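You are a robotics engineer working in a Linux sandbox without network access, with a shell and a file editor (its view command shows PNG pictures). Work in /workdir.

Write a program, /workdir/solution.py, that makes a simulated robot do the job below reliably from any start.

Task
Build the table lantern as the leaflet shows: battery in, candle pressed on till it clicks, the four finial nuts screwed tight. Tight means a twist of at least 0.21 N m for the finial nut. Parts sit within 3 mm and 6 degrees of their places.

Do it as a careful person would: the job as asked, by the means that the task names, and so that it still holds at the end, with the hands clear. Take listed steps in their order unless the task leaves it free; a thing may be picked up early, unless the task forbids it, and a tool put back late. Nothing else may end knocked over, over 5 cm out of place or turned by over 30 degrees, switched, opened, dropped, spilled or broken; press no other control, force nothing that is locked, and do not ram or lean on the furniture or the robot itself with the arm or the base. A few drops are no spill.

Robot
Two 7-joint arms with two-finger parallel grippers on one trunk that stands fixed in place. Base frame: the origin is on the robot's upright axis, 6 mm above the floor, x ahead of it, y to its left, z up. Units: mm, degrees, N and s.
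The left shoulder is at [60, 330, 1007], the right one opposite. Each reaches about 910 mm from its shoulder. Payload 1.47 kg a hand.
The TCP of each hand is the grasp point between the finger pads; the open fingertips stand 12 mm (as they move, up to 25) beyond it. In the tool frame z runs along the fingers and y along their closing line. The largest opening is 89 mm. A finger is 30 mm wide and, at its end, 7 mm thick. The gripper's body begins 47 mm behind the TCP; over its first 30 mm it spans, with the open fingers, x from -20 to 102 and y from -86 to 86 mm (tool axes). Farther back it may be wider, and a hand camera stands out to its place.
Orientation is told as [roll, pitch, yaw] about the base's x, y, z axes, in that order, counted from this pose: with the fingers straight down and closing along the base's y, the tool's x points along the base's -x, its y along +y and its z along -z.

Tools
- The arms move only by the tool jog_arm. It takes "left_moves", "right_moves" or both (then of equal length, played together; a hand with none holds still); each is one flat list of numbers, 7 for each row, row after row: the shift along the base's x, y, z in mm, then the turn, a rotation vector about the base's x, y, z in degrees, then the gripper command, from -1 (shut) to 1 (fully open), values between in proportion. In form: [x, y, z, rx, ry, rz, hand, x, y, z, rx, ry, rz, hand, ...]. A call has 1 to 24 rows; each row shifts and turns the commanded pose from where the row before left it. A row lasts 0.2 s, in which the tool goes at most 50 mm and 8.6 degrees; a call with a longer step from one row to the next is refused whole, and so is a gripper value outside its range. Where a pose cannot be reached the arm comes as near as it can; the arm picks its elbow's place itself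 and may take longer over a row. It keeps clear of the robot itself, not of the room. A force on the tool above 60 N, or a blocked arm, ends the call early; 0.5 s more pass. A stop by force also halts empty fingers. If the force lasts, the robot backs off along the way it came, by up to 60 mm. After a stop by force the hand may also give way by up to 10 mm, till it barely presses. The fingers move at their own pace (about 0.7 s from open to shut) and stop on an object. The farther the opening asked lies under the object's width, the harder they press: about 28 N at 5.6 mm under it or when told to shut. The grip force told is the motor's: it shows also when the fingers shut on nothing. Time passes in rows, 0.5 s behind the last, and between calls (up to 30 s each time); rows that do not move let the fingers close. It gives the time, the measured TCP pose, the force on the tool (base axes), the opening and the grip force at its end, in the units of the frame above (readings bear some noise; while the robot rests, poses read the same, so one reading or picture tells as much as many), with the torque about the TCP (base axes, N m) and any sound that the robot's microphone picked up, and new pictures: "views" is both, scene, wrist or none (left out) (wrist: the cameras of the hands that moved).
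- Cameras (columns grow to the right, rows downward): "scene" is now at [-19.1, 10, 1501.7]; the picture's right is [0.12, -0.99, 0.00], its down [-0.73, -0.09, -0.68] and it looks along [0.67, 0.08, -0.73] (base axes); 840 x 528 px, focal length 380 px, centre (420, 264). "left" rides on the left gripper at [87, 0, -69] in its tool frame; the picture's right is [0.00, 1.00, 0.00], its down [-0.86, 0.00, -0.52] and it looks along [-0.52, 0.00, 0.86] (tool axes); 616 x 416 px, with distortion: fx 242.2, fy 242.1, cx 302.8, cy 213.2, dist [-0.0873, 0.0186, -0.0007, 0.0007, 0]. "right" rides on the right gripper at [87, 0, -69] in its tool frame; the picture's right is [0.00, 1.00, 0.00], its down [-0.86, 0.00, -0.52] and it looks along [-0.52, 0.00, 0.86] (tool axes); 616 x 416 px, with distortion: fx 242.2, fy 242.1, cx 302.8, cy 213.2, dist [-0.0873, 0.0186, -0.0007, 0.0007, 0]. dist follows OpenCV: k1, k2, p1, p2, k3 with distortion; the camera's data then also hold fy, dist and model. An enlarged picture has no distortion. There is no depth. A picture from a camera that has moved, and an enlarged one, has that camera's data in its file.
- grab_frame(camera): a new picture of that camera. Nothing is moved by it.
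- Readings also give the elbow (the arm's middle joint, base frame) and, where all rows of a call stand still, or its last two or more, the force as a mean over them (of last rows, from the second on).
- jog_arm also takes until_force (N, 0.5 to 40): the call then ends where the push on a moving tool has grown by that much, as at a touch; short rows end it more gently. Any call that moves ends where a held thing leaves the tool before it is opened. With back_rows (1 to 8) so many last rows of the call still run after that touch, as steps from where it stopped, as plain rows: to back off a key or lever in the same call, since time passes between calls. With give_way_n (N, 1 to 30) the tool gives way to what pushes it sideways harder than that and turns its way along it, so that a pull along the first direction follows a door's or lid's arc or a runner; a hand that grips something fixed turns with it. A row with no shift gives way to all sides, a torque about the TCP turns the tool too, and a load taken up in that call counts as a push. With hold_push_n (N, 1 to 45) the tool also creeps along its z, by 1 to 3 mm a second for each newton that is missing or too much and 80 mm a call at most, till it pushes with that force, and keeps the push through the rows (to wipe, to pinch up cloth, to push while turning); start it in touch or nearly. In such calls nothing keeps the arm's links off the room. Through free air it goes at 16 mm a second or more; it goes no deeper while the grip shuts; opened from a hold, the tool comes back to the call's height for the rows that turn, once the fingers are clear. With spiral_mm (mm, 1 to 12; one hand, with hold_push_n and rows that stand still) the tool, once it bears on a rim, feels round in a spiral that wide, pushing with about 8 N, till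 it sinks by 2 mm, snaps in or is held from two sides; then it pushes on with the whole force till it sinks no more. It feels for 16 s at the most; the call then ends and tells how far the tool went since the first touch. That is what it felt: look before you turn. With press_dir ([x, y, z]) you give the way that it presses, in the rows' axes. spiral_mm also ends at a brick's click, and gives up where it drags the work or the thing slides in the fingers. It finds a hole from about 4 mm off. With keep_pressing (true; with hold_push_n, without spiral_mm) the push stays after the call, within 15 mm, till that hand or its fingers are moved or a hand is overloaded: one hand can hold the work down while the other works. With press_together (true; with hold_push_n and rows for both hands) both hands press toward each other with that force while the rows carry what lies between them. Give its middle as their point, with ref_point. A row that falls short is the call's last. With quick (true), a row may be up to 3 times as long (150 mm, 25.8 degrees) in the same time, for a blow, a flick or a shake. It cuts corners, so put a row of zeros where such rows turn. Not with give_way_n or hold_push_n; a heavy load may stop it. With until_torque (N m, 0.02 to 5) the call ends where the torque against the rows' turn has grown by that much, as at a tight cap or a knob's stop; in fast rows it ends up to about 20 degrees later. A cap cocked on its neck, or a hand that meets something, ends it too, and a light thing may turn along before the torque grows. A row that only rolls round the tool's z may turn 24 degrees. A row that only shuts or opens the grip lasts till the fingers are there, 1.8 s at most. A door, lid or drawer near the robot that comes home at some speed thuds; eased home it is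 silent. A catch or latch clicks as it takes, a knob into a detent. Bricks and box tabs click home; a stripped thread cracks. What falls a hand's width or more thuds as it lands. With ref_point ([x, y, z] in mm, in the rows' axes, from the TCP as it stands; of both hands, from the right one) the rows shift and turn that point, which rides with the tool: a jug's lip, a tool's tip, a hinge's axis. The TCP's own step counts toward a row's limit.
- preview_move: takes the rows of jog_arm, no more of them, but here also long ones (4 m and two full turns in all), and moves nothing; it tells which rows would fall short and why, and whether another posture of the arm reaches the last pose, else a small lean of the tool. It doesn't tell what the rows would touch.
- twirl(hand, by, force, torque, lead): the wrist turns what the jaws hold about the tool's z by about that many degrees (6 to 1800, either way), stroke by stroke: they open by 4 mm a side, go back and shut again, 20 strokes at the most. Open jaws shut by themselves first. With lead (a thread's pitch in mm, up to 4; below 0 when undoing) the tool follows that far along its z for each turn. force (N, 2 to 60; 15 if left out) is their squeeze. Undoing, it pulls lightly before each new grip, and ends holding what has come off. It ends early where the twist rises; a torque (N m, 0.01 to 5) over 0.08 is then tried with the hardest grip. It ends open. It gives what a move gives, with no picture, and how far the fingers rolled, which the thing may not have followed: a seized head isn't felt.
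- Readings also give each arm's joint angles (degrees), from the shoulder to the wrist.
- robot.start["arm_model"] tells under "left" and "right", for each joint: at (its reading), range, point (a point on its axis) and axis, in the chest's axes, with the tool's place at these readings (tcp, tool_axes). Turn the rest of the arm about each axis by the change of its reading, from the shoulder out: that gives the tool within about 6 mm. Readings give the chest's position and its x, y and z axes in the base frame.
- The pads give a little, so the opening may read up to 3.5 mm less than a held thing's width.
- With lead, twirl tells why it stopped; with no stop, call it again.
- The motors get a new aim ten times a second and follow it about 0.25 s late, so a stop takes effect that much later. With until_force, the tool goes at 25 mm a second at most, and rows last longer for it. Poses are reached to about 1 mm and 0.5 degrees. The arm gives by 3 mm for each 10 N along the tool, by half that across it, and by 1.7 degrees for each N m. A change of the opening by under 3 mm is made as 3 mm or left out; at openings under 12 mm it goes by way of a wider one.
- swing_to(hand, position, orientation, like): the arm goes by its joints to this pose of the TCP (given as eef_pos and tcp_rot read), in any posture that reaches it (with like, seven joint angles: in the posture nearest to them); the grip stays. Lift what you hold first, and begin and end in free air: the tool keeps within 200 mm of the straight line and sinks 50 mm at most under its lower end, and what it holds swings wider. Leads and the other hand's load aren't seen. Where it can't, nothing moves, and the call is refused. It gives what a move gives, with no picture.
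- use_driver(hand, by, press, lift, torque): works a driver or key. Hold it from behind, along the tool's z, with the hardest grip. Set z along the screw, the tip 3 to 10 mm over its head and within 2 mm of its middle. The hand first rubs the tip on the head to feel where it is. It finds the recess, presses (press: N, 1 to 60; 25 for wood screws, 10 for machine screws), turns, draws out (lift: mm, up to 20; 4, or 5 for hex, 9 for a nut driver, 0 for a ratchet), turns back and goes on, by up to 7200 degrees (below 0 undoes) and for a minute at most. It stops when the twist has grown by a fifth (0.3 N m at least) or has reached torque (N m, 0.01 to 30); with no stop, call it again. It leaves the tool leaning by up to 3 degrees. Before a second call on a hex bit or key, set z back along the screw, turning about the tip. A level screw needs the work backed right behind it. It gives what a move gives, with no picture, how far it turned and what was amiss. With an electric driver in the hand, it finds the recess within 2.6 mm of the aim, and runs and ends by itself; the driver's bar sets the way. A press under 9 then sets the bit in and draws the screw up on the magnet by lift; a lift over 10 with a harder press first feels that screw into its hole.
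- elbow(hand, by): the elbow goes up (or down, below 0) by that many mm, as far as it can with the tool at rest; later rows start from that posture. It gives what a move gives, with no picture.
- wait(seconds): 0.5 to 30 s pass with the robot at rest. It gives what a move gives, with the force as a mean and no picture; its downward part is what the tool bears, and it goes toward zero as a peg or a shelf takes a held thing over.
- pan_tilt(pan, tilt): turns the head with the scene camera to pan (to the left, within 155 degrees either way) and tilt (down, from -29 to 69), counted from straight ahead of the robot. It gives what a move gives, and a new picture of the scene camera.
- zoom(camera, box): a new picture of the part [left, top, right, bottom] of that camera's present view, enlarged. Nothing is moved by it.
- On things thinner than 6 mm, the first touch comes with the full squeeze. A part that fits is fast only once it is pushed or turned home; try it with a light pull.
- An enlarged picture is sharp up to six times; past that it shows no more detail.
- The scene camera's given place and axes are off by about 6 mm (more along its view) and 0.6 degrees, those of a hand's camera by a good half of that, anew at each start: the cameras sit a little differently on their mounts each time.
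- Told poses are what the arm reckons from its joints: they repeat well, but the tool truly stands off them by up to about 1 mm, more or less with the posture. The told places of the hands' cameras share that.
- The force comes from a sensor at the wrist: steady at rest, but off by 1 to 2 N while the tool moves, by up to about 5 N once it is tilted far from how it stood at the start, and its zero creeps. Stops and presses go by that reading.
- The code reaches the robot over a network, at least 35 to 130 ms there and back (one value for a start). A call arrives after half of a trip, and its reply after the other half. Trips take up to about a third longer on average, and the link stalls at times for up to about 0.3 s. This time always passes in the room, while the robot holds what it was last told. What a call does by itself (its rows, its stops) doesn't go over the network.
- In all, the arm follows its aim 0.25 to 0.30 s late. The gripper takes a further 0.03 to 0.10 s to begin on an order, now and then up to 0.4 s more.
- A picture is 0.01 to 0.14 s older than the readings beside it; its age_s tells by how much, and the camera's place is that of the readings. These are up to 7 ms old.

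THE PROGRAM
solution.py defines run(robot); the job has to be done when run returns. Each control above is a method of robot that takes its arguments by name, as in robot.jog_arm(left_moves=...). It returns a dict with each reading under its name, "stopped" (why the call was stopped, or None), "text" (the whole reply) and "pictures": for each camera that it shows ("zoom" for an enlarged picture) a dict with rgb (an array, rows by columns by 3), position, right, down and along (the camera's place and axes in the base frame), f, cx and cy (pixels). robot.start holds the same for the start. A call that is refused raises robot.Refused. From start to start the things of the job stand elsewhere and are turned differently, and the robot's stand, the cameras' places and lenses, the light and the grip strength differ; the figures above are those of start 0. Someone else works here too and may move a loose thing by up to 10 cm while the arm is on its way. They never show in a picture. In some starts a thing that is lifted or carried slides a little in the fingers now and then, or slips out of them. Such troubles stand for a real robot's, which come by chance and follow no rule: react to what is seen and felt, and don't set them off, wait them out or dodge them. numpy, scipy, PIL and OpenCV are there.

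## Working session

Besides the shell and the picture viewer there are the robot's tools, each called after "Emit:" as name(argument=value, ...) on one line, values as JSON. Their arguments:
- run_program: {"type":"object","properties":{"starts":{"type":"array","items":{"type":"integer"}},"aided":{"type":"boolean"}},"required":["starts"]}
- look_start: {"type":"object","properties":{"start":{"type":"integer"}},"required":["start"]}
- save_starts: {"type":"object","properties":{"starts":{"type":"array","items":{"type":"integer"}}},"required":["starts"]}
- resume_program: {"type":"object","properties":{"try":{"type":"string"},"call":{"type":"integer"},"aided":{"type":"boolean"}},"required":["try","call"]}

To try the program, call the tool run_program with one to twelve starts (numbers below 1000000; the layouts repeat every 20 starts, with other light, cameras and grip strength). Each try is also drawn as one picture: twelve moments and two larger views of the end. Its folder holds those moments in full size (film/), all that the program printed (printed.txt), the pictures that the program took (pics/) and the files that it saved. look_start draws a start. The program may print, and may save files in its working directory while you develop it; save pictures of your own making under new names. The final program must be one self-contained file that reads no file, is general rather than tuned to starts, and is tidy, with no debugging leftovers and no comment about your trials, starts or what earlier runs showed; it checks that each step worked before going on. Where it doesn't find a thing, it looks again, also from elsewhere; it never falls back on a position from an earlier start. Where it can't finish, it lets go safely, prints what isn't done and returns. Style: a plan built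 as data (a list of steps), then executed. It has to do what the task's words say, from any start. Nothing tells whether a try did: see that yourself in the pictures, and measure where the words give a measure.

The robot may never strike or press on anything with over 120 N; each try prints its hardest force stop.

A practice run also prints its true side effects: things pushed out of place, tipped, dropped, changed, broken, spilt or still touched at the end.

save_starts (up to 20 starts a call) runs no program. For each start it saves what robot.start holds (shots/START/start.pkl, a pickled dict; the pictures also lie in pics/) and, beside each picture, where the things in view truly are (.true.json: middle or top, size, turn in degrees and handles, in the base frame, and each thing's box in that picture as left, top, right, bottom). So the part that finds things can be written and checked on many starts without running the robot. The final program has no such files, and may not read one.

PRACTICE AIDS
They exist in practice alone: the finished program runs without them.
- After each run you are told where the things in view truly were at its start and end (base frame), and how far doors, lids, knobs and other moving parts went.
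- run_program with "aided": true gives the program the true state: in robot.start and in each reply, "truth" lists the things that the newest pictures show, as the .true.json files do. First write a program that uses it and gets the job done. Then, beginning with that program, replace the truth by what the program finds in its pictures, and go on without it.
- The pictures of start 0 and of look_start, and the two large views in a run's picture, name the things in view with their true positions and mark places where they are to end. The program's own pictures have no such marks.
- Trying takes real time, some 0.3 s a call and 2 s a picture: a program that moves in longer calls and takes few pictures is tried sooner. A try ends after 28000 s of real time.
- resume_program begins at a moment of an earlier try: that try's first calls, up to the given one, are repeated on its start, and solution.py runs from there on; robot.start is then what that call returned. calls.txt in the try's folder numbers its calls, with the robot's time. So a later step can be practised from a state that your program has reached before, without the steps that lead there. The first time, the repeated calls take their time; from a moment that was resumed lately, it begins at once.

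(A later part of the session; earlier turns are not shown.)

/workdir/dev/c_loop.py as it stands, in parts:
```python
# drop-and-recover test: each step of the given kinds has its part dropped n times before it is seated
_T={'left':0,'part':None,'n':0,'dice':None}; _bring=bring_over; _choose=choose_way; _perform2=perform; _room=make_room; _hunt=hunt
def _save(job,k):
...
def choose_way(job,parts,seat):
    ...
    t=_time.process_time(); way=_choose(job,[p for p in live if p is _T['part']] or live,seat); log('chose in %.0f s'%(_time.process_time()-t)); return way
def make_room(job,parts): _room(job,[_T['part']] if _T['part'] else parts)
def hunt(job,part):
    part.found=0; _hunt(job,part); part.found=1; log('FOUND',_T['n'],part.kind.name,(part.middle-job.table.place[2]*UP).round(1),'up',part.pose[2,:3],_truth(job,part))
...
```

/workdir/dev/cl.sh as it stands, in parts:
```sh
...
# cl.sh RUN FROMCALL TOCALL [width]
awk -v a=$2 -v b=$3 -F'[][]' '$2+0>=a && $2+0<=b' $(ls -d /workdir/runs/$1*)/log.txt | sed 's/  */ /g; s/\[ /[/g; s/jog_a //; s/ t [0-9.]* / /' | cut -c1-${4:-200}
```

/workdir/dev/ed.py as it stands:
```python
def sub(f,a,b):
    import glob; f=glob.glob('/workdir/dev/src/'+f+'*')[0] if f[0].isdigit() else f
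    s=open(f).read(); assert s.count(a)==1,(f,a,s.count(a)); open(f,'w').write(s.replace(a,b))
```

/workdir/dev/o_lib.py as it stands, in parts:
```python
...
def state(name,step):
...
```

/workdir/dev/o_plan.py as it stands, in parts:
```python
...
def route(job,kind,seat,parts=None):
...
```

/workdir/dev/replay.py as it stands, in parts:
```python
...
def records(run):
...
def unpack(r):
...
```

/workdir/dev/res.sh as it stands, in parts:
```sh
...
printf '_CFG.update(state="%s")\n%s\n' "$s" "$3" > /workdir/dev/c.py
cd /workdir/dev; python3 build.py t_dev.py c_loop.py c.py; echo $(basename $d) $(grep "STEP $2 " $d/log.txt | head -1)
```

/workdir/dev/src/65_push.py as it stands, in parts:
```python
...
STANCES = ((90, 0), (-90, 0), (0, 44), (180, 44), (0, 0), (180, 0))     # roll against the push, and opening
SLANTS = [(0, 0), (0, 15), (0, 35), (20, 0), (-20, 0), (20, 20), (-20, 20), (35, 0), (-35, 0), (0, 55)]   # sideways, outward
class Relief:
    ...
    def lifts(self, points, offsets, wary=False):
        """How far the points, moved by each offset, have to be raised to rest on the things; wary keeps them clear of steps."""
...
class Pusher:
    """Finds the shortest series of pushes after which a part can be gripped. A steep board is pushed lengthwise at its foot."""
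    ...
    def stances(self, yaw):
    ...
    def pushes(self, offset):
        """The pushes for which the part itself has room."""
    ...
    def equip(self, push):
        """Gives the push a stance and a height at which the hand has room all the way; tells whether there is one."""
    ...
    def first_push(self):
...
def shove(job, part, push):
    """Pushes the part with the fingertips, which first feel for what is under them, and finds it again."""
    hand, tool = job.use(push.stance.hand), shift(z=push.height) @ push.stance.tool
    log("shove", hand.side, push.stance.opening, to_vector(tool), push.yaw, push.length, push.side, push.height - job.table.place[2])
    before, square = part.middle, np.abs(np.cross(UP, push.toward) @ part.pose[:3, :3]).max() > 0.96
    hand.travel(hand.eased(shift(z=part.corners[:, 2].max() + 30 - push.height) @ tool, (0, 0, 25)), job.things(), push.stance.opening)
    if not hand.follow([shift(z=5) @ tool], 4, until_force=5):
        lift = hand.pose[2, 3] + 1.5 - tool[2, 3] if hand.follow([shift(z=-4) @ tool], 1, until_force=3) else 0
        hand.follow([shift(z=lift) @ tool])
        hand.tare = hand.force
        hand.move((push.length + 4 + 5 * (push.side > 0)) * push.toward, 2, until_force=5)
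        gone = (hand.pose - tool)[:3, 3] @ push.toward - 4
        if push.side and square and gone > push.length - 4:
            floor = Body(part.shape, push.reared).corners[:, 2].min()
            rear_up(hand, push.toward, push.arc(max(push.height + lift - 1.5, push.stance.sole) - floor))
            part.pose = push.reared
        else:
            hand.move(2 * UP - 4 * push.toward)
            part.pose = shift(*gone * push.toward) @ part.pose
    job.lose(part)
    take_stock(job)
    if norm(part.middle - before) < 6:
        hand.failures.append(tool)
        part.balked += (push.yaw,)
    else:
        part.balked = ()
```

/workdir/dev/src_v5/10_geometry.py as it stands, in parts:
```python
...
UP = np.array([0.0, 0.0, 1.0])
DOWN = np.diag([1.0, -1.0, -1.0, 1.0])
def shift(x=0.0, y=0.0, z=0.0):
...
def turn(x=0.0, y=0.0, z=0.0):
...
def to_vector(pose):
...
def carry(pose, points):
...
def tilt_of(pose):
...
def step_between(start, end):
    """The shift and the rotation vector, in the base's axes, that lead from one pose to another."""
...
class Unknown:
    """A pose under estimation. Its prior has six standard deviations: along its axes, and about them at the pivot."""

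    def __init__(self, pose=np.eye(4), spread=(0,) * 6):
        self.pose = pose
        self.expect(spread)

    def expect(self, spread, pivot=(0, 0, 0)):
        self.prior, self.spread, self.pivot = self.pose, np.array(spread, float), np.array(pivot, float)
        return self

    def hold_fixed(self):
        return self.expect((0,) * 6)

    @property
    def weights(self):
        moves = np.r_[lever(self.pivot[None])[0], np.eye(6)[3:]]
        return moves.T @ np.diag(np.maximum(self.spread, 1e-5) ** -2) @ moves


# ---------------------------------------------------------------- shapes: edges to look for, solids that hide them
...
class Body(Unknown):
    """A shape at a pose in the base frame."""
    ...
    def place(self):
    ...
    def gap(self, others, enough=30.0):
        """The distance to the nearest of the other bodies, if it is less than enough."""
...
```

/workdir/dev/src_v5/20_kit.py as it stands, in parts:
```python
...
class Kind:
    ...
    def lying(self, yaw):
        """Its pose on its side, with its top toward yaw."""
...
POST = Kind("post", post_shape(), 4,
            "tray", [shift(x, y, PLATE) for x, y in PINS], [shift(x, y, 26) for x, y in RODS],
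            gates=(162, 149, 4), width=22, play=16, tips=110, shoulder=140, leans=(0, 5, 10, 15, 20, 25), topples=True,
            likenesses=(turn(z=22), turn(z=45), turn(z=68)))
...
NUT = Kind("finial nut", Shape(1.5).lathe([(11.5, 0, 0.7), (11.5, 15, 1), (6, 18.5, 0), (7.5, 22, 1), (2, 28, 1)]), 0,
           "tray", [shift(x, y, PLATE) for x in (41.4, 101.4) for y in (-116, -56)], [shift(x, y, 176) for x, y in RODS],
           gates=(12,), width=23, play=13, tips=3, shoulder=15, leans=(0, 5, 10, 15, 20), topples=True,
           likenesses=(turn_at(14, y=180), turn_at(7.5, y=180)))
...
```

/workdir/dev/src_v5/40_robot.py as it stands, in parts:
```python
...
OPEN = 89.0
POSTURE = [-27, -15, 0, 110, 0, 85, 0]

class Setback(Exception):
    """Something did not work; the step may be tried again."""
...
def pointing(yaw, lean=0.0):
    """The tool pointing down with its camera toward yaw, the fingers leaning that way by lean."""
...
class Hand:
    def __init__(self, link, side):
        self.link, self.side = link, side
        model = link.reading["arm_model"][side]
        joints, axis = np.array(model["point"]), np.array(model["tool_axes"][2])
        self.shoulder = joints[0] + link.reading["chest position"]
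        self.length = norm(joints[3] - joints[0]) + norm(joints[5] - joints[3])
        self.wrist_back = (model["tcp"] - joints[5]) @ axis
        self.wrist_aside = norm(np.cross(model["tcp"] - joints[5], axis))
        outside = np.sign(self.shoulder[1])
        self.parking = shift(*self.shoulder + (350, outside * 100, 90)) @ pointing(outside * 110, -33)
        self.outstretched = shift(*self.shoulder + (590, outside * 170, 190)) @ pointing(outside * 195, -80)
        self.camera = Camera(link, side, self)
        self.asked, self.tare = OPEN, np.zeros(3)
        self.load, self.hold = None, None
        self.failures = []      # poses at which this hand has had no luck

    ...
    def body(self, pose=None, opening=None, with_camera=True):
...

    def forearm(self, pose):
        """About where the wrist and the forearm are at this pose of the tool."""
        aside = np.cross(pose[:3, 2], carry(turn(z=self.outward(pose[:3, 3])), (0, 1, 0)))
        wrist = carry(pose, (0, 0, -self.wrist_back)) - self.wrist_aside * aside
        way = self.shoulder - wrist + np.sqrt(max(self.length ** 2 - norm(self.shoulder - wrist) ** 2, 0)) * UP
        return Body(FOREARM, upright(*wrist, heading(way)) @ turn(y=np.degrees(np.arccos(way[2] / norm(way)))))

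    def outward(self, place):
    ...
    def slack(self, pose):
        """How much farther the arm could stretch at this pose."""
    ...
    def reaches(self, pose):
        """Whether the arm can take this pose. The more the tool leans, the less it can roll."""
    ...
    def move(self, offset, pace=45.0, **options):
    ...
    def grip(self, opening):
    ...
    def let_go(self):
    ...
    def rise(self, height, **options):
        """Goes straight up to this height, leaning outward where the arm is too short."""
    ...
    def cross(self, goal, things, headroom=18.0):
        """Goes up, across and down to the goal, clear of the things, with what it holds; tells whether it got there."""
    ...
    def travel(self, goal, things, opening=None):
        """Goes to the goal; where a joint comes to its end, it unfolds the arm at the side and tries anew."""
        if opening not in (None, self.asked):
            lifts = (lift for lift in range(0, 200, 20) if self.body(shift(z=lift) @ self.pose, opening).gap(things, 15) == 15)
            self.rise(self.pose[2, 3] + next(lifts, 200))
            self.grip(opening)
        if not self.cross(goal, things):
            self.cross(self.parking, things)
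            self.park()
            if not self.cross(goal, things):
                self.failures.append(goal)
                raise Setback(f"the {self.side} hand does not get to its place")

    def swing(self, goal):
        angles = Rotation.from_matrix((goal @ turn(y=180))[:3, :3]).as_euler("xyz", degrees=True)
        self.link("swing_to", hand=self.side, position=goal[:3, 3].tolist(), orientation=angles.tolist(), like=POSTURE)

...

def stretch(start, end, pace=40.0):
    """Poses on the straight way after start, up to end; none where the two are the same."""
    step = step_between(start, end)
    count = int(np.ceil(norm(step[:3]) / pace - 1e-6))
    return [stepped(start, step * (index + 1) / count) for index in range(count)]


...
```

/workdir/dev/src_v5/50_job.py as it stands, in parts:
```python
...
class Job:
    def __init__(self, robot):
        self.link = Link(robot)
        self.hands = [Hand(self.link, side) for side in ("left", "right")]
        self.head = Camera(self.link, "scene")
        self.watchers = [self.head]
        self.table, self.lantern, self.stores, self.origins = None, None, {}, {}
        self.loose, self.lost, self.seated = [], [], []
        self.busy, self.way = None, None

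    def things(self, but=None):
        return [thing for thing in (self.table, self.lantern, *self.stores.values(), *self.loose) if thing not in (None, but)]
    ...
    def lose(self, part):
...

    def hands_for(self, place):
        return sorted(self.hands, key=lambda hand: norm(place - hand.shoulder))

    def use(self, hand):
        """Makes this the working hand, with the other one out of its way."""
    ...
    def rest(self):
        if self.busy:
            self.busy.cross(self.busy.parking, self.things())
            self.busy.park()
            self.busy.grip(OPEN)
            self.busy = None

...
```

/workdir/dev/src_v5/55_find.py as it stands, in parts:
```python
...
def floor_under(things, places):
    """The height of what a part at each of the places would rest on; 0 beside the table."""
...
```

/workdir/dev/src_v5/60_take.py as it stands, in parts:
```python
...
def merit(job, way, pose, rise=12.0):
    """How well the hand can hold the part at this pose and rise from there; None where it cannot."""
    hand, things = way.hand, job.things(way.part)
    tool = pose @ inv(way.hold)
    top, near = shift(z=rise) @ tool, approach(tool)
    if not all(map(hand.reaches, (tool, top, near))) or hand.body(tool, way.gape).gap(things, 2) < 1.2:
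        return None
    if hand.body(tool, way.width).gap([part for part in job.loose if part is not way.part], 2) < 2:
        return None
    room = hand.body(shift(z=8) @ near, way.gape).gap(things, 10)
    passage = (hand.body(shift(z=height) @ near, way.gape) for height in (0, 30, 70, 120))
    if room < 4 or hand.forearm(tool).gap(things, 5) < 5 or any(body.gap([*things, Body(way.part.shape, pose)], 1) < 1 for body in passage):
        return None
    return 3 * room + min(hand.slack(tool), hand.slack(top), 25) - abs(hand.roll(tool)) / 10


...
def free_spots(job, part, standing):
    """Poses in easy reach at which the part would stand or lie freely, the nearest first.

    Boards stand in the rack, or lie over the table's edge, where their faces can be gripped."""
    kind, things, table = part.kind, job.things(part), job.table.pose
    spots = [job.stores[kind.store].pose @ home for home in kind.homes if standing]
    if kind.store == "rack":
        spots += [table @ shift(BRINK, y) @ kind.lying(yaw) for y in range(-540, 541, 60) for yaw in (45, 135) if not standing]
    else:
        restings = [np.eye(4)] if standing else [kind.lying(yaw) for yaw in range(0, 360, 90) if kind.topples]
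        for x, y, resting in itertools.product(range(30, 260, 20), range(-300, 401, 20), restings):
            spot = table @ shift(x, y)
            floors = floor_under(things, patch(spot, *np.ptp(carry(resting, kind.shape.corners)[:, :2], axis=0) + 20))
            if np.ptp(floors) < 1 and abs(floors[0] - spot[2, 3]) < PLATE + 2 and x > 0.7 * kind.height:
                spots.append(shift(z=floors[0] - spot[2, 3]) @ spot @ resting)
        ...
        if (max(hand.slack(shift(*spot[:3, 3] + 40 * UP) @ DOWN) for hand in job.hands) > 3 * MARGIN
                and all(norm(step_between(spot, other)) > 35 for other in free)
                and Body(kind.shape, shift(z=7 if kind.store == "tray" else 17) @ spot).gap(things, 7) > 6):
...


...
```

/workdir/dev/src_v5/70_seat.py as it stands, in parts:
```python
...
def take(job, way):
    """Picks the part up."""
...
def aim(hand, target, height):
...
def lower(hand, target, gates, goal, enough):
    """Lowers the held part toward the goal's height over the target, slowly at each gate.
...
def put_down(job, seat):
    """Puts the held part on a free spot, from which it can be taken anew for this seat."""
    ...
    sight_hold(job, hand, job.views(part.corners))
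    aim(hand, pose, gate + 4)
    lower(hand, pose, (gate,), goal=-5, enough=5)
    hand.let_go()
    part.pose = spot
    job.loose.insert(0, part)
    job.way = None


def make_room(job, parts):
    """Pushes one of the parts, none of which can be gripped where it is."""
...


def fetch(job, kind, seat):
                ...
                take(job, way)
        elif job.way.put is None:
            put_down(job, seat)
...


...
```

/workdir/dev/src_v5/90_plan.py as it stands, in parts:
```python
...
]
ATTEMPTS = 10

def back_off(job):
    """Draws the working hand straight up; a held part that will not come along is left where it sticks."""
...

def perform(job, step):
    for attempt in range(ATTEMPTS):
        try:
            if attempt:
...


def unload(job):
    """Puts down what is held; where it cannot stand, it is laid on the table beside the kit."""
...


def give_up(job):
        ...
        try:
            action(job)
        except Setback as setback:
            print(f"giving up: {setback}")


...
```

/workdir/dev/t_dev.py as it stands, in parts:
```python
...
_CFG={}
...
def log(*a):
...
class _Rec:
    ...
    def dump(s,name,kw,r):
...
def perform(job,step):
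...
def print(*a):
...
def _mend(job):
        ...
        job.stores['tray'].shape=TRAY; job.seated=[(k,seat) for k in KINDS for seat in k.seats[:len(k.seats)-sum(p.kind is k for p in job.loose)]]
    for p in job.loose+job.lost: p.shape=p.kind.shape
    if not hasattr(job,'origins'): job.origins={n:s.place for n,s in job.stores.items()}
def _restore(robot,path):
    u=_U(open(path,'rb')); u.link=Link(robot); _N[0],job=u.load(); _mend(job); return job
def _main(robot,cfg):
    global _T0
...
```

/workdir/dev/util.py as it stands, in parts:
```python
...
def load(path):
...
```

```bash
cd /workdir/dev; sed -n 139,170p src/20_kit.py | grep -v '^$' | cut -c1-175; cat > o_near.py <<'E'
# offline: recovery plans for parts lying right by the lantern.  o_near.py RUN:STATE kindword seed count
import replay; from o_lib import *; from o_plan import route
import time
replay._PICS[0]=False
run,step=sys.argv[1].split(':'); dice=np.random.default_rng(int(sys.argv[3])); only=list(map(int,sys.argv[5:]))
for n in range(int(sys.argv[4])):
    job=state(run,int(step))[1]; replay._mend(job); replay._JOB[0]=job; replay._LOG[0]=open('/dev/null','w')
    part=[p for p in job.loose if sys.argv[2] in p.kind.name][0]; kind=part.kind
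    while True:
        xy=dice.uniform((-60,-130 if kind.store=='rack' else 0),(130,0 if kind.store=='rack' else 130)); yaw=dice.uniform(0,360); up=dice.random()<0.2 and kind.store=='tray' and kind is not POST
        if n==0 and kind is NUT: xy,yaw,up=np.array((62,76+kind.height/2)),90,False
        pose=job.lantern.pose@shift(*xy)@(np.eye(4) if up else kind.lying(yaw))
        fl=floor_under(job.things(part),carry(pose,kind.shape.skin))
        if np.ptp(fl)>1 or not 0<=fl[0]-job.table.place[2]+2<15: continue
        part.pose=shift(z=fl[0]-job.lantern.place[2])@pose
        if Body(kind.shape,shift(z=2)@part.pose).gap(job.things(part),2)>0.5 and part.gap([job.lantern],30)<12: break
    if only and n not in only: continue
    t=time.time(); desc='%d %s %s'%(n,xy.round(),'up' if up else 'yaw %d'%yaw)
    seat=kind.seats[sum(k is kind for k,_ in job.seated)]
    try: r=route(job,kind,seat,[part])[0]
    except Exception as e:
        import traceback; r=traceback.format_exc()[-600:]
    sys.stdout.write('%s: %s %.0fs\n'%(desc,r,time.time()-t)); sys.stdout.flush()
E
export OMP_NUM_THREADS=1; (timeout 400 python3 o_near.py 059_start33:21 nut 0 10 > /tmp/a.txt 2>&1 & timeout 400 python3 o_near.py 059_start36:10 skirt 0 8 > /tmp/b.txt 2>&1; wait); cat /tmp/a.txt /tmp/b.txt | cut -c1-200
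```

```text
RACK = rack_shape()
BATTERY = Kind("battery", Shape(2).lathe([(15, 0, 0.7), (15, 20, 1)]).ring(5, 21), 0,
               "tray", [shift(117.4, 14.5, PLATE)], [shift(z=30)],
               gates=(6.5,), width=30, play=12, tips=8, shoulder=20, leans=(0, 5, 10), topples=True,
               likenesses=(turn_at(10, y=180),))
CANDLE = Kind("candle", Shape(2).lathe([(22.5, 0, 0.7), (22.5, 55, 1)]).lathe([(1.5, 55, 0), (5, 64.5, 0), (0.6, 79, 0)]), 0,
              "tray", [shift(52.4, 14.5, PLATE)], [shift(z=30)],
              gates=(6.5,), width=45, play=13, tips=26, shoulder=55, leans=(0, 5, 10), topples=True,
              likenesses=(turn_at(27.5, y=180),))
POST = Kind("post", post_shape(), 4,
            "tray", [shift(x, y, PLATE) for x, y in PINS], [shift(x, y, 26) for x, y in RODS],
            gates=(162, 149, 4), width=22, play=16, tips=110, shoulder=140, leans=(0, 5, 10, 15, 20, 25), topples=True,
            likenesses=(turn(z=22), turn(z=45), turn(z=68)))
SKIRT = Kind("skirt board", board_shape(36), 2,
             "rack", [upright(x, 62, PLATE, 90) for x in SLOTS], [upright(x, y, 30, yaw) for x, y, yaw in SIDES],
             gates=(136,), width=5, play=15, tips=20, shoulder=36, leans=(0, 4, 8), grips=((11, 0, 0),), fall=62)
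PANEL = Kind("lattice panel", panel_shape(), 2,
             "rack", [upright(x, -62, PLATE, 90) for x in SLOTS], [upright(x, y, 66, yaw) for x, y, yaw in SIDES],
             gates=(100,), width=5, play=15, tips=78, shoulder=99, leans=(0, 5, 10, 15, 20, 25),
             likenesses=(turn_at(49.5, y=90),))
FRAME = Kind("top frame", frame_shape(), 4,
             "tray", [shift(-57.6, 78, PLATE + 8)], [shift(z=166)],
             gates=(22, 9), width=35, play=19, tips=-4, shoulder=10, leans=(0, 5),
             grips=tuple((0, y, z) for z in (0, 5.5) for y in (51, -51)))
NUT = Kind("finial nut", Shape(1.5).lathe([(11.5, 0, 0.7), (11.5, 15, 1), (6, 18.5, 0), (7.5, 22, 1), (2, 28, 1)]), 0,
           "tray", [shift(x, y, PLATE) for x in (41.4, 101.4) for y in (-116, -56)], [shift(x, y, 176) for x, y in RODS],
           gates=(12,), width=23, play=13, tips=3, shoulder=15, leans=(0, 5, 10, 15, 20), topples=True,
           likenesses=(turn_at(14, y=180), turn_at(7.5, y=180)))
ROOF = Kind("roof", Shape(3).lathe([(33.5, 0, 0.5), (33.5, 8, 0), (45, 8, 0.7), (45, 10.5, 1), (8, 28, 0), (11, 28, 0.6), (11, 44, 1)]), 0,
            "tray", [shift(92.4, 102, PLATE)], [shift(z=168)],
            gates=(8,), width=22, play=16, tips=29.5, shoulder=44, leans=(0, 4, 8, 12))
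KINDS = [BATTERY, CANDLE, POST, SKIRT, PANEL, FRAME, NUT, ROOF]
0 [62. 90.] yaw 90: FAIL 9s
1 [-34.  94.] yaw 189: FAIL 11s
2 [19. 95.] yaw 256: FAIL 13s
3 [-38.  95.] yaw 333: pushl0(90@2 h20 t35)pushl0(30@-6 h9 t35)l90[tilt 15 roll 83]>(665,139 lying)l90[tilt 0 roll 23]>(513,182 tilt 90 roll 25)l0 48s
4 [-52.  95.] up: l45>(513,182 tilt 45 roll -6)l0 2s
5 [94. 73.] yaw 103: l90[tilt 15 roll 34]>(709,104 lying)l90[tilt 0 roll 25]>(513,182 tilt 90 roll 25)l0 19s
6 [95. 81.] yaw 345: pushl0(15@137 h4 t20)l90[tilt 15 roll 94]>(665,139 lying)l90[tilt 0 roll 23]>(513,182 tilt 90 roll 25)l0 26s
7 [87. 40.] yaw 97: FAIL 9s
8 [104.  32.] yaw 50: FAIL 17s
9 [35. 97.] yaw 63: pushl0(60@9 h19 t35)l75[tilt 15 roll 83]>(653,184 lying)l105[tilt 15 roll 109]>(515,162 tilt 80 roll -3)l15 26s
0 [108. -15.] yaw 197: FAIL 3s
1 [110. -18.] yaw 192: FAIL 3s
2 [124. -17.] yaw 314: FAIL 4s
3 [121.  -2.] yaw 216: pushr0(30@89 h1 t35)pushl0(60@89 h1 t35)l90x[tilt 0 roll -37]>(544,109 lying)l0[tilt 90 roll 74]>(609,-131)r0f13 17s
4 [122. -25.] yaw 267: pushr0(60@89 h1 t35)pushl0(40@93 h1 t20)l90x[tilt 15 roll 16]>(542,169 lying)l0[tilt 90 roll 68]>(609,-131)r0f13 13s
5 [104. -10.] yaw 174: FAIL 4s
6 [129. -21.] yaw 260: pushr0(30@89 h1 t35)pushl0(90@93 h1 t35)l90x[tilt 15 roll 8]>(542,169 lying)l0[tilt 90 roll 68]>(609,-131)r0f13 18s
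7 [124.  -6.] yaw 120: pushl0(30@93 h1 t35)pushl0(60@89 h1 t35)l90x[tilt 15 roll 46]>(542,169 lying)l0[tilt 90 roll 68]>(609,-131)r0f13 14s
```

```bash
cd /workdir/dev; python3 - <<'E'
from ed import sub
sub('65','''(0, 55)]   # sideways, outward
''','''(0, 55)]   # sideways, outward
TIGHT_SLANTS = [(10, 0), (-10, 0), (0, -8), (20, -8), (-20, -8), (40, -8), (-40, -8)]   # more of them for work beside the lantern
''')
sub('65','''        lanes = (0, -10, 10, -14, 14) if self.steep else (0,)
        for lane, (aside, out), (roll, opening), hand in itertools.product(lanes, SLANTS, STANCES, self.job.hands_for(part.middle)):
''','''        cramped = part.gap([self.job.lantern], 40) < 40
        lanes = (0, -10, 10, -14, 14) if self.steep else (0, -10, 10) if cramped else (0,)
        slants = SLANTS + TIGHT_SLANTS if cramped else SLANTS
        for lane, (aside, out), (roll, opening), hand in itertools.product(lanes, slants, STANCES, self.job.hands_for(part.middle)):
''')
sub('65','''            if not ahead.any() or np.ptp(ys)''','''            if not self.steep and abs(lane) > np.ptp(tips[:, 1]) / 2 + 3:
                continue
            if not ahead.any() or np.ptp(ys)''')
E
export OMP_NUM_THREADS=1; (timeout 500 python3 o_near.py 059_start33:21 nut 0 10 0 1 2 7 8 > /tmp/a.txt 2>&1 & timeout 500 python3 o_near.py 059_start36:10 skirt 0 8 0 1 2 5 > /tmp/b.txt 2>&1; wait); cat /tmp/a.txt /tmp/b.txt | cut -c1-200
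```

```text
0 [62. 90.] yaw 90: pushl0(15@9 h11 t35)l75[tilt 15 roll 109]>(513,182 tilt 75 roll -6)l0 9s
1 [-34.  94.] yaw 189: pushl0(15@9 h5 t35)pushl0(30@9 h8 t35)l90[tilt 45 roll -60]>(591,205 lying)l90[tilt 0 roll 112]>(545,-95 tilt 65 roll -102)r0 50s
2 [19. 95.] yaw 256: pushl0(30@174 h18 t41)pushl0(15@189 h7 t22)l135[tilt 45 roll -83]>(571,203 lying tilt 45 roll -70)l90[tilt 0 roll 112]>(525,-97 tilt 65 roll -100)r0 42s
7 [87. 40.] yaw 97: FAIL 21s
8 [104.  32.] yaw 50: pushl0(30@279 h2 t41)pushl0(60@84 h1 t22)l75[tilt 15 roll 71]>(723,106 tilt 50 roll -65)l0 45s
0 [108. -15.] yaw 197: FAIL 6s
1 [110. -18.] yaw 192: FAIL 5s
2 [124. -17.] yaw 314: pushr0(15@89 h1 t35)pushl0(15@98 h1 t35)pushl0(60@93 h1 t35)l90x[tilt 15 roll 61]>(542,169 lying)l0[tilt 90 roll 68]>(609,-131)r0f13 35s
5 [104. -10.] yaw 174: FAIL 9s
```

```bash
cd /workdir/dev; cat > /tmp/why.py <<'E'
import sys; sys.path.insert(0,'/workdir/dev')
import replay; from o_lib import *
from collections import Counter
replay._PICS[0]=False
w=lambda *a: sys.stdout.write(' '.join(map(str,a))+'\n')
for run,step,word,xy,yaw in (('059_start33',21,'nut',(87,40),97),('059_start36',10,'skirt',(104,-10),174)):
    job=state(run,step)[1]; replay._mend(job); replay._JOB[0]=job
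    part=[p for p in job.loose if word in p.kind.name][0]; part.pose=job.lantern.pose@shift(*xy)@part.kind.lying(yaw); z=job.table.place[2]
    P=Pusher(job,part); w(word,part.middle)
    for p in P.pushes(np.zeros(3)):
        if p.length!=15: continue
        offsets=p.offset+np.outer(np.linspace(0,p.length+4,5),p.toward); c=Counter(); best=99
        for s in P.stances(p.yaw):
            r=s.hand.reaches(shift(z=s.sole)@s.tool); h=P.relief.lifts(s.below,offsets,wary=True).max()+1.2<s.brim
            c[(int(r),int(h))]+=1
            if h: best=min(best,-s.hand.slack(shift(z=s.sole)@s.tool))
        w('  ',round(p.yaw),dict(c),round(best),P.equip(p))
E
OMP_NUM_THREADS=1 python3 /tmp/why.py
```

```text
nut [663.23  84.26 758.66]
   9 {(1, 0): 191, (0, 0): 86} 99 False
   99 {(1, 0): 182, (0, 0): 121} 99 False
   279 {(1, 0): 175, (0, 0): 157, (1, 1): 2, (0, 1): 2} -105 True
   -6 {(1, 0): 174, (0, 0): 63} 99 False
   84 {(1, 0): 193, (0, 0): 110} 99 False
   264 {(1, 0): 169, (0, 0): 117, (1, 1): 8, (0, 1): 9} -89 True
   2 {(1, 0): 182, (0, 0): 73} 99 False
   47 {(1, 0): 206, (0, 0): 52} 99 False
   92 {(1, 0): 200, (0, 0): 143} 99 False
   272 {(1, 0): 162, (0, 0): 130, (1, 1): 5, (0, 1): 6} -113 True
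   317 {(1, 0): 143, (0, 0): 67} 99 False
skirt [724.53   1.11 742.8 ]
   8 {(1, 0): 166, (0, 0): 97} 99 False
   98 {(0, 0): 223, (1, 0): 72} 99 False
   278 {(1, 0): 106, (0, 0): 178, (0, 1): 18, (1, 1): 1} -66 True
   3 {(1, 0): 155, (0, 0): 119} 99 False
   93 {(0, 0): 221, (1, 0): 82} 99 False
   273 {(1, 0): 98, (0, 0): 203, (1, 1): 4, (0, 1): 26} -59 True
   -1 {(1, 0): 162, (0, 0): 142} 99 False
   44 {(1, 0): 144, (0, 0): 93} 99 False
   89 {(0, 0): 213, (1, 0): 90} 99 False
   269 {(0, 0): 169, (1, 0): 82, (1, 1): 5, (0, 1): 44} -54 True
   314 {(1, 0): 133, (0, 0): 180} 99 False
```

```bash
cd /workdir/dev; cat > /tmp/j2.py <<'E'
import pickle,sys,numpy as np,re
for run in sys.argv[1:]:
    steps=[(int(a),int(b)) for a,b in re.findall(r'\[(\d+)\] STEP (\d+)',open(run+'/log.txt').read())]
    f=open(run+'/rec.pkl','rb'); i=-1; J={}; S={}
    while True:
        try: n,kw,r=pickle.load(f)
        except EOFError: break
        i+=1
        if i==0: pickle.dump(r['arm_model'],open('/workdir/dev/arm_model.pkl','wb'))
        k=[b for a,b in steps if a<=i][-1]
        if n=='swing_to': S[k]=S.get(k,0)+1
        if n=='jog_arm': s='left' if 'left_moves' in kw else 'right'; J.setdefault(k,[]).append(r[s+'_joint angles'])
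    print(run[-11:],' '.join('%d:j5 %d j6 %d j7 %d;'%(k,np.abs(np.array(v)[:,4]).max(),np.array(v)[:,5].min(),np.abs(np.array(v)[:,6]).max()) for k,v in J.items() if np.abs(np.array(v)[:,4]).max()>90 or np.array(v)[:,5].min()<10),S)
E
python3 /tmp/j2.py ../runs/059_start3{3,4,6,7}
```

```text
059_start33 0:j5 49 j6 8 j7 62; 1:j5 169 j6 -84 j7 86; 2:j5 136 j6 -30 j7 118; 12:j5 91 j6 31 j7 152; {0: 3, 1: 1, 2: 2, 9: 1, 12: 2, 14: 1, 17: 1, 23: 1}
059_start34 0:j5 44 j6 9 j7 63; 1:j5 146 j6 -89 j7 63; 2:j5 40 j6 -34 j7 109; 21:j5 175 j6 -95 j7 175; {0: 3, 1: 1, 2: 2, 9: 1, 13: 3, 17: 1, 21: 11, 23: 1}
059_start36 0:j5 37 j6 7 j7 67; 1:j5 36 j6 -58 j7 98; 2:j5 36 j6 -29 j7 107; 8:j5 158 j6 59 j7 161; 21:j5 165 j6 -95 j7 172; {0: 3, 1: 1, 2: 2, 6: 1, 10: 1, 17: 2, 18: 1, 19: 1, 20: 1, 21: 4, 22: 1, 23: 1}
059_start37 1:j5 36 j6 -25 j7 123; 2:j5 141 j6 -31 j7 122; 21:j5 121 j6 34 j7 156; {0: 3, 1: 1, 2: 2, 9: 1, 17: 1, 21: 2, 22: 1, 23: 1}
```

```bash
cd /workdir/dev; python3 - <<'E'
from ed import sub
sub('65','''TIGHT_SLANTS = [(10, 0), (-10, 0), (0, -8), (20, -8), (-20, -8), (40, -8), (-40, -8)]   # more of them for work beside the lantern
''','''TIGHT_SLANTS = [(10, 0), (-10, 0), (0, -8), (20, -8), (-20, -8), (40, -8), (-40, -8), (0, -16), (30, -16), (-30, -16)]    # by the lantern
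''')
sub('65','''    before, square = part.middle, np''','''    before, square = part.pose, np''')
sub('65','''    if norm(part.middle - before) < 6:
        hand.failures.append(tool)
        part.balked += (push.yaw,)
    else:
        part.balked = ()''','''    still_flat = push.side and abs(part.pose[:3, 1] @ before[:3, 1]) > 0.98
    if still_flat or norm(part.middle - Body(part.shape, before).middle) < 6:
        hand.failures.append(tool)
        part.balked += (push.yaw,)
    else:
        part.balked = ()''')
# kinematics
sub('40','''        model = link.reading["arm_model"][side]
''','''        self.model = model = link.reading["arm_model"][side]
''')
sub('40','''        self.outstretched = shift(*self.shoulder + (590, outside * 170, 190)) @ pointing(outside * 195, -80)
''','')
sub('40','''    @property
    def opening(self):''','''    @property
    def joints(self):
        return np.array(self.link.reading[self.side + "_joint angles"])

    @property
    def opening(self):''')
sub('40','''    def forearm(self, pose):''','''    def pose_at(self, joints):
        """The tool's pose at these joint angles."""
        pose, tool = shift(*self.link.reading["chest position"]), shift(*self.model["tcp"])
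        tool[:3, :3] = np.transpose(self.model["tool_axes"])
        for point, axis, angle in zip(self.model["point"], self.model["axis"], joints - self.model["at"]):
            pose = pose @ shift(*point) @ turn(*np.multiply(axis, angle)) @ inv(shift(*point))
        return pose @ tool

    def forearm(self, pose):''')
sub('40','''where a joint comes to its end, it unfolds the arm at the side and tries anew."""''','''where a joint comes to its end, it unfolds the arm and tries anew."""''')
sub('40','''        if not self.cross(goal, things):
            self.cross(self.parking, things)
            self.park()
''','''        if not self.cross(goal, things) or abs(self.joints[4]) > 172:
            self.unfold(cocked=carry(turn(z=-self.outward(goal[:3, 3])), goal[:3, 2])[0] > 0.85)
''')
s=open('src/40_robot.py').read()
a=s.index('    def swing(self, goal):'); b=s.index('\n\ndef stretch(')
s=s[:a]+'''    def swing(self, goal, like):
        angles = Rotation.from_matrix((goal @ turn(y=180))[:3, :3]).as_euler("xyz", degrees=True)
        self.link("swing_to", hand=self.side, position=goal[:3, 3].tolist(), orientation=angles.tolist(), like=like.tolist())

    def unfold(self, cocked=False):
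        """Raises the arm into its usual posture and then untwists the wrist; a cocked wrist is bent upward."""
        self.rise(self.parking[2, 3])
        for posture in (np.r_[POSTURE[:4], self.joints[4:]], np.r_[POSTURE[:5], -35 if cocked else POSTURE[5], 0]):
            count = int(np.abs(posture - self.joints).max() / 40) + 1
            for joints in np.linspace(self.joints, posture, count + 1)[1:]:
                self.swing(self.pose_at(joints), joints)

    def park(self):
        """Swings to the side, from where the hand's camera overlooks the table."""
        try:
            self.swing(self.parking, POSTURE)
        except Setback:
            self.unfold()
            self.swing(self.parking, POSTURE)
'''+s[b:]
s=s.replace('POSTURE = [-27, -15, 0, 110, 0, 85, 0]','POSTURE = np.array([-27.0, -15, 0, 110, 0, 85, 0])')
open('src/40_robot.py','w').write(s)
# closed fingers
sub('60','''    if hand.body(tool, way.width).gap([part for part in job.loose if part is not way.part], 2) < 2:
''','''    shut = hand.body(tool, way.width)
    if shut.gap(things, 1) < 1 or shut.gap([part for part in job.loose if part is not way.part], 2) < 2:
''')
# blocked spots
sub('50','''        self.busy, self.way = None, None
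''','''        self.busy, self.way = None, None
        self.blocked = []       # spots at which a part could not be put down
''')
sub('60','''> 35 for other in free)''','''> 35 for other in free + job.blocked)''')
sub('70','''    aim(hand, pose, gate + 4)
    lower(hand, pose, (gate,), goal=-5, enough=5)
''','''    try:
        aim(hand, pose, gate + 4)
        lower(hand, pose, (gate,), goal=-5, enough=5)
    except Setback:
        job.blocked.append(spot)
        raise
''')
s=open('src/70_seat.py').read()
a=s.index('def make_room('); b=s.index('        elif job.way.put is None:')
s=s[:a]+'''def get_at(job, kind, seat):
    """Takes a part of this kind, or pushes one toward where it can be taken.

    One that lies by the lantern comes first, one on which another leans last."""
    def rank(part):
        bears = any(tilt_of(other.pose) > tilt_of(part.pose) and other.gap([part], 3) < 3 for other in waiting)
        return bears, part.gap([job.lantern]) > 15

    waiting = [part for part in job.loose if part.kind is kind]
    for _, group in itertools.groupby(sorted(waiting, key=rank), rank):
        parts = list(group)
        way = choose_way(job, parts, seat)
        if way:
            log("way", way.hand.side, to_vector(way.hold), "direct" * (way.put is not None))
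            return take(job, way)
        for part in sorted(parts, key=lambda part: part.stands):
            push = Pusher(job, part).first_push()
            if push:
                return shove(job, part, push)
    job.lose(waiting[0])
    job.forgive()
    raise Setback(f"the {kind.name} lies where it cannot be gripped")


def fetch(job, kind, seat):
    """Gets a part of this kind into a grip in which it can be seated."""
    for _ in range(24):
        if job.way is None:
            get_at(job, kind, seat)
'''+s[b:]
open('src/70_seat.py','w').write(s)
sub('50','''    def hands_for(self, place):''','''    def forgive(self):
        """Gives the grips, pushes and spots that have failed another chance."""
        self.blocked = []
        for hand in self.hands:
            hand.failures = []
        for part in self.loose + self.lost:
            part.balked = ()

    def hands_for(self, place):''')
sub('50','''            self.busy.grip(OPEN)
''','''            if self.busy.load is None:
                self.busy.grip(OPEN)
''')
s=open('src/90_plan.py').read()
a=s.index('def unload(job):'); b=s.index('        try:\n            action(job)')
s=s[:a]+'''def shelve(job):
    if job.busy and job.busy.load is not None:
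        put_down(job, None)


def lay_aside(job):
    """Lays what is still held on the table beside the kit."""
    hand = job.busy
    if hand and hand.load is not None:
        aside = carry(job.table.pose, (130, 560 * np.sign(hand.shoulder[1]), 200))
        hand.travel(shift(*aside) @ pointing(hand.outward(aside), 20), job.things())
        hand.move(-200 * UP, 5, until_force=4)
        hand.let_go()


def give_up(job):
    """Puts down what is held and takes the hands away."""
    for action in (back_off, shelve, back_off, lay_aside, back_off, Job.rest):
'''+s[b:]
s=s.replace('ATTEMPTS = 10','ATTEMPTS = 12').replace('''def perform(job, step):
''','''def perform(job, step):
    job.forgive()
''')
open('src/90_plan.py','w').write(s)
s=open('t_dev.py').read()
s=s.replace("    for p in job.loose+job.lost: p.shape=p.kind.shape\n","    for p in job.loose+job.lost: p.shape=p.kind.shape\n    if not hasattr(job,'blocked'):\n        job.blocked=[]\n        for h in job.hands: h.model=_pk.load(open('/workdir/dev/arm_model.pkl','rb'))[h.side]\n")
open('t_dev.py','w').write(s)
s=open('c_loop.py').read()
s=s.replace(" _room=make_room;","").replace("def make_room(job,parts): _room(job,[_T['part']] if _T['part'] else parts)\n","")
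open('c_loop.py','w').write(s)
E
grep -n "def gap" -A14 src/10_geometry.py | sed -n 1,40p; grep -n "failures\|outstretched\|make_room\|\.swing(" src/*.py | cut -c1-140
```

```text
209:    def gaps(self, points):
210-        """Each point's distance from the solids."""
211-        gaps = np.full(len(points), np.inf)
212-        for low, high in self.boxes:
213-            gaps = np.minimum(gaps, np.linalg.norm(np.maximum(np.maximum(low - points, points - high), 0), axis=1))
214-        for x, y, radius, bottom, top in self.drums:
215-            across = np.maximum(np.hypot(points[:, 0] - x, points[:, 1] - y) - radius, 0)
216-            gaps = np.minimum(gaps, np.hypot(across, np.maximum(np.maximum(bottom - points[:, 2], points[:, 2] - top), 0)))
217-        return gaps
218-
219-    def apart(self, pose, other):
220-        """How far the shape's corners are apart at these two poses, at most."""
221-        return norm(carry(pose, self.corners) - carry(other, self.corners), axis=1).max()
222-
223-    @cached_property
--
253:    def gaps(self, points):
254-        return self.shape.gaps(carry(inv(self.pose), points))
255-
256:    def gap(self, others, enough=30.0):
257-        """The distance to the nearest of the other bodies, if it is less than enough."""
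258-        gap, low, high = enough, self.corners.min(0), self.corners.max(0)
259-        for other, corners in ((other, other.corners) for other in others if gap > 0):
260-            if (np.maximum(low - corners.max(0), corners.min(0) - high) > gap).any():
261-                continue
262-            for a, b in ((self, other), (other, self)):
263-                points = carry(inv(b.pose) @ a.pose, a.shape.skin)
264-                near = ((points > b.shape.corners[0] - gap) & (points < b.shape.corners[-1] + gap)).all(1)
265-                if near.any():
266-                    gap = min(gap, b.shape.gaps(points[near]).min())
267-        return gap
268-
269-    def hides(self, points, eye, grow):
270-        back = inv(self.pose)
src/40_robot.py:81:        self.failures = []      # poses at which this hand has had no luck
src/40_robot.py:143:                and all(norm(step_between(pose, failure) * (1, 1, 0.2, 1, 1, 1)) > 8 for failure in self.failures))
src/40_robot.py:272:                self.failures.append(goal)
src/40_robot.py:285:                self.swing(self.pose_at(joints), joints)
src/40_robot.py:290:            self.swing(self.parking, POSTURE)
src/40_robot.py:293:            self.swing(self.parking, POSTURE)
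src/50_job.py:41:            hand.failures = []
src/65_push.py:236:        hand.failures.append(tool)
src/70_seat.py:22:        hand.failures.append(tool)
```

```bash
cd /workdir/dev; cat > /tmp/fk.py <<'E'
import sys; sys.path.insert(0,'/workdir/dev')
import replay; from o_lib import *
it=records('/workdir/runs/059_start34'); s=unpack(next(it)[2])
class R: start=s
job=Job(R); h=job.hands[0]; E=[]
for n,kw,r in it:
    if n=='jog_arm':
        job.link.reading.update(r)
        for h in job.hands: E.append(step_between(h.pose,h.pose_at(h.joints)))
sys.stdout.write(str(np.abs(E).max(0))+str([to_vector(h.pose_at(POSTURE)) for h in job.hands])+str([to_vector(h.pose_at(POSTURE-(0,0,0,0,0,120,0))) for h in job.hands])+'\n')
E
export OMP_NUM_THREADS=1; python3 /tmp/fk.py; python3 o_plan.py 505 4 5 7 10 13 14 16 18 19 > /tmp/p505b.txt; diff <(sed 's/ [0-9]*s$//' /tmp/p505.txt) <(sed 's/ [0-9]*s$//' /tmp/p505b.txt) | cut -c1-250; python3 o_plan.py 495 0 1 2 3 6 8 9 11 12 15 17 | cut -c1-200
```

```text
[1.19 1.22 1.44 0.18 0.14 0.21][array([ 415.19,  510.92, 1104.03,  175.02,   42.02,   -0.01]), array([ 415.19, -511.11, 1104.1 ,  175.03,  -42.02,    0.  ])][array([ 504.14,  556.27, 1540.03,  -77.79,  -18.68, -134.71]), array([ 504.03, -556.34, 1540.12,   77.77,  -18.66,  134.72])]
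[0] 0 [581.  20.] batt:l0  cand:l0  post:l10 l0 l0 l0  boar:r0f13 r0f13 r0f13 r0f13  pane:r5 r0 r0 r0t3  fram:l0  nut:l0/LR l0/L l5/LR l0/LR  roof:l0  1s
[0] 1 [581.  10.] batt:l0  cand:l0  post:l15 l0 l0 l0  boar:r0f13 r0f13 r0f13 r0f13  pane:r5 r0 r0 r0  fram:l0  nut:l5/LR l0/L l0/LR l0/LR  roof:l0  1s
[0] 2 [581.  25.] batt:l0  cand:l0  post:l10 l0 l0 l0  boar:r0f13 r0f13 r0f13 r0f13  pane:r5 r0 r0 r0t3  fram:l0  nut:l0/LR l0/L l0/LR l0/LR  roof:l0  1s
[0] 3 [581.  10.] batt:l10>(745,310)l0  cand:l0  post:l10 l0 l0 l0  boar:r0f13 r0f13 r0f13 r0f13  pane:r0 r0 r0 r0  fram:l0  nut:l0/LR l0/L l0/LR l0/LR  roof:l4  2s
[0] 6 [581.  10.] batt:l10>(725,130)l0  cand:l0  post:l15 l0 l0 l0  boar:r0f13 r0f13 r0f13 r0f13  pane:r5 r0 r0 r0  fram:l0  nut:l5/LR l0/L l0/LR l0/LR  roof:l0  3s
[0] 8 [581.  10.] batt:l0  cand:l0  post:l10 l0 l0 l0  boar:r0f13 r0f13 r0f13 r0f13  pane:r0 r0 r0 r0  fram:l0  nut:l0/LR l0/L l0/LR l0/LR  roof:l0  1s
[0] 9 [581.  25.] batt:l10>(745,350)l0  cand:l0  post:l10 l0 l0 l0  boar:r0f13 r0f13 r0f13 r0f13  pane:r5 r0 r0 r0  fram:l0  nut:l0/LR l0/L l0/LR l0/LR  roof:l0  2s
[0] 11 [581.  10.] batt:l0  cand:l0  post:l10 l0 l0 l0  boar:r0f13 r0f13 r0f13 r0f13  pane:r0 r0 r0 r0  fram:l0  nut:l0/LR l0/L l0/LR l0/LR  roof:l0  1s
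[0] 12 [581.  10.] batt:l10>(725,130)l0  cand:l0  post:l15 l0 l0 l0  boar:r0f13 r0f13 r0f13 r0f13  pane:r5 r0 r0 r0  fram:l0  nut:l0/LR l0/L l5/LR l0/LR  roof:l4  3s
[0] 15 [581.  10.] batt:l10>(745,230)l0  cand:l0  post:l15 l0 l0 l0  boar:r0f13 r0f13 r0f13 r0f13  pane:r5 r0 r0 r0  fram:l0  nut:l0/LR l0/L l0/LR l0/LR  roof:l4  3s
[0] 17 [581.  -5.] batt:l0  cand:l0  post:l15 l0 l0 l0  boar:r0f13 r0f13 r0f13 r0f13  pane:r0 r0 r0 r0  fram:l0  nut:l5/R l0/LR l5/LR l0/LR  roof:l0  2s
```

```bash
cd /workdir/dev; grep -B7 "SAY.*met something" ../runs/059_start36/log.txt | grep -v "track\|best\|fit " | sed 's/  */ /g; s/\[ /[/g; s/jog_a //; s/ t [0-9.]* / /; s/left hand out of reach, approached as far as the arm can//' | cut -c1-200 | tail -21
cat > c.py <<'E'
def _pre(job):
    job.busy=None
    for h in job.hands: h.asked=OPEN
    dice=np.random.default_rng(1); n=0; un=Hand.unfold
    def u(s,**k): log('SAY unfold',k,s.joints.round()); un(s,**k)
    Hand.unfold=u
    while n<22:
        hand=job.hands[n%4==3]; p=np.array([dice.uniform(520,620),dice.uniform(180,420)*np.sign(hand.shoulder[1]),835+90*(n%4==3)])
        goal=shift(*p)@pointing(hand.outward(p)+dice.uniform(-40,40)*(n%3>0),dice.choice([60,75,90,90]))@turn(z=dice.uniform(-70,70)*(n%2))
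        first=shift(700,np.sign(p[1])*290,p[2])@pointing(dice.uniform(-150,150))
        if not hand.reaches(goal) or not hand.reaches(first) or hand.body(goal,OPEN).gap(job.things())<20 or hand.forearm(goal).gap(job.things())<20: continue
        n+=1
        try:
            job.use(hand).travel(first,job.things()); hand.travel(goal,job.things()); log('SAY ok',n,p.round(),'tilt %.0f roll %.0f'%(tilt_of(goal@DOWN),hand.roll(goal)),hand.joints.round(),hand.move(-15*UP,4))
            if n%3==0: job.rest()
        except Setback as e: log('SAY FAIL',n,p.round(),'tilt %.0f roll %.0f'%(tilt_of(goal@DOWN),hand.roll(goal)),e,hand.joints.round()); back_off(job)
    job.rest()
_CFG.update(state='/workdir/runs/060_start36/state_31.pkl',first=12,until=12,pre=_pre)
E
python3 build.py t_dev.py c.py
```

```text
[1160] . l 18 [-1.2 -0.1 -83.6] {'until_force': 5} [712.2, 294.5, 779.4] [-0.2, 17.3, -139.8] F [2.1, 0.5, 0.0] w 36.0 stops so far: 1
[1161] . l 1 [0. 0. 0.] [712.5, 294.3, 779.9] [-0.1, 17.3, -139.8] F [2.4, 0.3, 0.1] w 36.0 stops so far: 1
[1162] . l 1 [0. 0. 0.] [712.6, 294.3, 779.9] [-0.1, 17.3, -139.8] F [2.4, 0.4, 0.2] w 22.4 stops so far: 1
[1163] . l 3 [0. 0. 14.] [712.3, 294.3, 793.9] [-0.1, 17.3, -139.8] F [2.2, 0.2, -0.5] w 22.4 stops so far: 1
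[1164] . l 12 [-141.2 -16.9 3.9] [571.5, 277.6, 797.5] [-0.5, 79.7, -148.7] F [5.4, -0.9, 1.0] w 22.4 stops so far: 1
[1169] . l 6 [0.4 -0.1 -21.8] {'until_force': 5} [571.9, 277.9, 781.5] [2.2, 80.9, -145.4] F [5.2, -1.3, 1.9] w 22.4 stops so far: 1 | STOP 6 (left hand): on the row's line, as far along as the tool g
[1169] SAY finial nut 4 tight: the finial nut met something on its way down
--
[1217] . l 1 [0. 0. 0.] [540.9, 278.7, 779.7] [0.0, 17.7, -48.1] F [2.0, -0.1, 0.5] w 22.8 stops so far: 1
[1218] . l 3 [0. 0. 14.] [541.5, 278.8, 794.4] [0.0, 17.7, -48.1] F [2.2, -0.1, -0.5] w 22.8 stops so far: 1
[1219] . l 24 [27.5 -1.2 31.1] [569.2, 276.4, 825.0] [21.8, 72.4, -124.4] F [4.6, -1.1, 0.7] w 22.8 stops so far: 1
[1220] . l 3 [2.4 -0.1 -28.1] [571.5, 275.9, 797.2] [-0.7, 80.3, -148.8] F [5.0, -1.4, 0.6] w 22.8 stops so far: 1
[1225] . l 6 [0.5 1.1 -21.8] {'until_force': 5} [572.0, 277.8, 782.8] [3.8, 81.2, -144.1] F [5.0, -0.8, 1.8] w 22.8 stops so far: 1 | STOP 6 (left hand): on the row's line, as far along as the tool go
[1225] SAY finial nut 4 tight: the finial nut met something on its way down
[1226] . l 10 [0. 0. 197.6] {'until_force': 12} [572.2, 277.2, 980.8] [5.8, 81.6, -142.0] F [5.0, -1.1, 0.9] w 22.8 stops so far: 1
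[1231] . l 6 [-0.4 0.6 -184.4] [571.9, 277.7, 796.5] [5.5, 82.1, -142.1] F [4.7, -1.3, 0.7] w 22.8 stops so far: 1
[1236] . l 6 [-0.4 -0.8 -21.2] {'until_force': 5} [571.5, 277.6, 782.7] [5.4, 81.2, -142.3] F [4.8, 0.5, 3.5] w 22.8 stops so far: 1 | STOP 6 (left hand): on the row's line, as far along as the tool g
[1236] SAY finial nut 4 tight: the finial nut met something on its way down
built 2581 lines
```

Emit:
resume_program(try="058_start36", call=642)

```text
start 36: the program ran to its end; ended at 1353 s after 142 calls; force stops 0; side effects: none; picture: runs/063_start36/film.png
truly, at the start (base frame, mm): lantern base middle [818.0, 124.0, 835.0], turned -70.0 degrees; lantern battery middle [748.0, 396.0, 761.0], turned -82.0 degrees; grooved post middle [601.0, 330.0, 821.0], turned -82.0 degrees; skirt board middle [614.0, -118.0, 769.0], turned -88.0 degrees; lattice panel middle [618.0, -242.0, 800.0], turned -88.0 degrees; grooved post middle [610.0, 265.0, 821.0], turned -82.0 degrees; skirt board middle [664.0, -116.0, 769.0], turned -88.0 degrees; lattice panel middle [668.0, -240.0, 800.0], turned -88.0 degrees; grooved post middle [536.0, 320.0, 821.0], turned -82.0 degrees; skirt board middle [714.0, -115.0, 769.0], turned -88.0 degrees; lattice panel middle [718.0, -239.0, 800.0], turned -88.0 degrees; grooved post middle [546.0, 256.0, 821.0], turned -82.0 degrees; skirt board middle [764.0, -113.0, 769.0], turned -88.0 degrees; lattice panel middle [768.0, -237.0, 800.0], turned -88.0 degrees; top frame middle [566.0, 434.0, 764.0], turned -82.0 degrees; lantern roof middle [711.0, 479.0, 773.0], turned -82.0 degrees
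truly, at the end (base frame, mm): lantern base middle [617.0, 14.0, 835.0], turned -88.0 degrees; grooved post middle [563.0, 64.0, 837.0], turned -89.0 degrees; skirt board middle [669.0, 16.0, 789.0], turned -88.0 degrees; lattice panel middle [616.0, -249.0, 800.0], turned -86.0 degrees; grooved post middle [566.0, -39.0, 837.0], turned -88.0 degrees; skirt board middle [615.0, 66.0, 789.0], turned -178.0 degrees; lattice panel middle [666.0, -246.0, 800.0], turned -86.0 degrees; grooved post middle [667.0, 68.0, 837.0], turned -89.0 degrees; skirt board middle [618.0, -38.0, 789.0], turned -178.0 degrees; lattice panel middle [715.0, -243.0, 800.0], turned -86.0 degrees; grooved post middle [670.0, -36.0, 837.0], turned -91.0 degrees; skirt board middle [734.0, -117.0, 760.0], turned -86.0 degrees; lattice panel middle [765.0, -240.0, 800.0], turned -86.0 degrees; top frame middle [566.0, 434.0, 764.0], turned -82.0 degrees; lantern roof middle [711.0, 479.0, 773.0], turned -82.0 degrees; electric candle middle [617.0, 14.0, 810.0], turned -89.0 degrees
The lantern is built.
```

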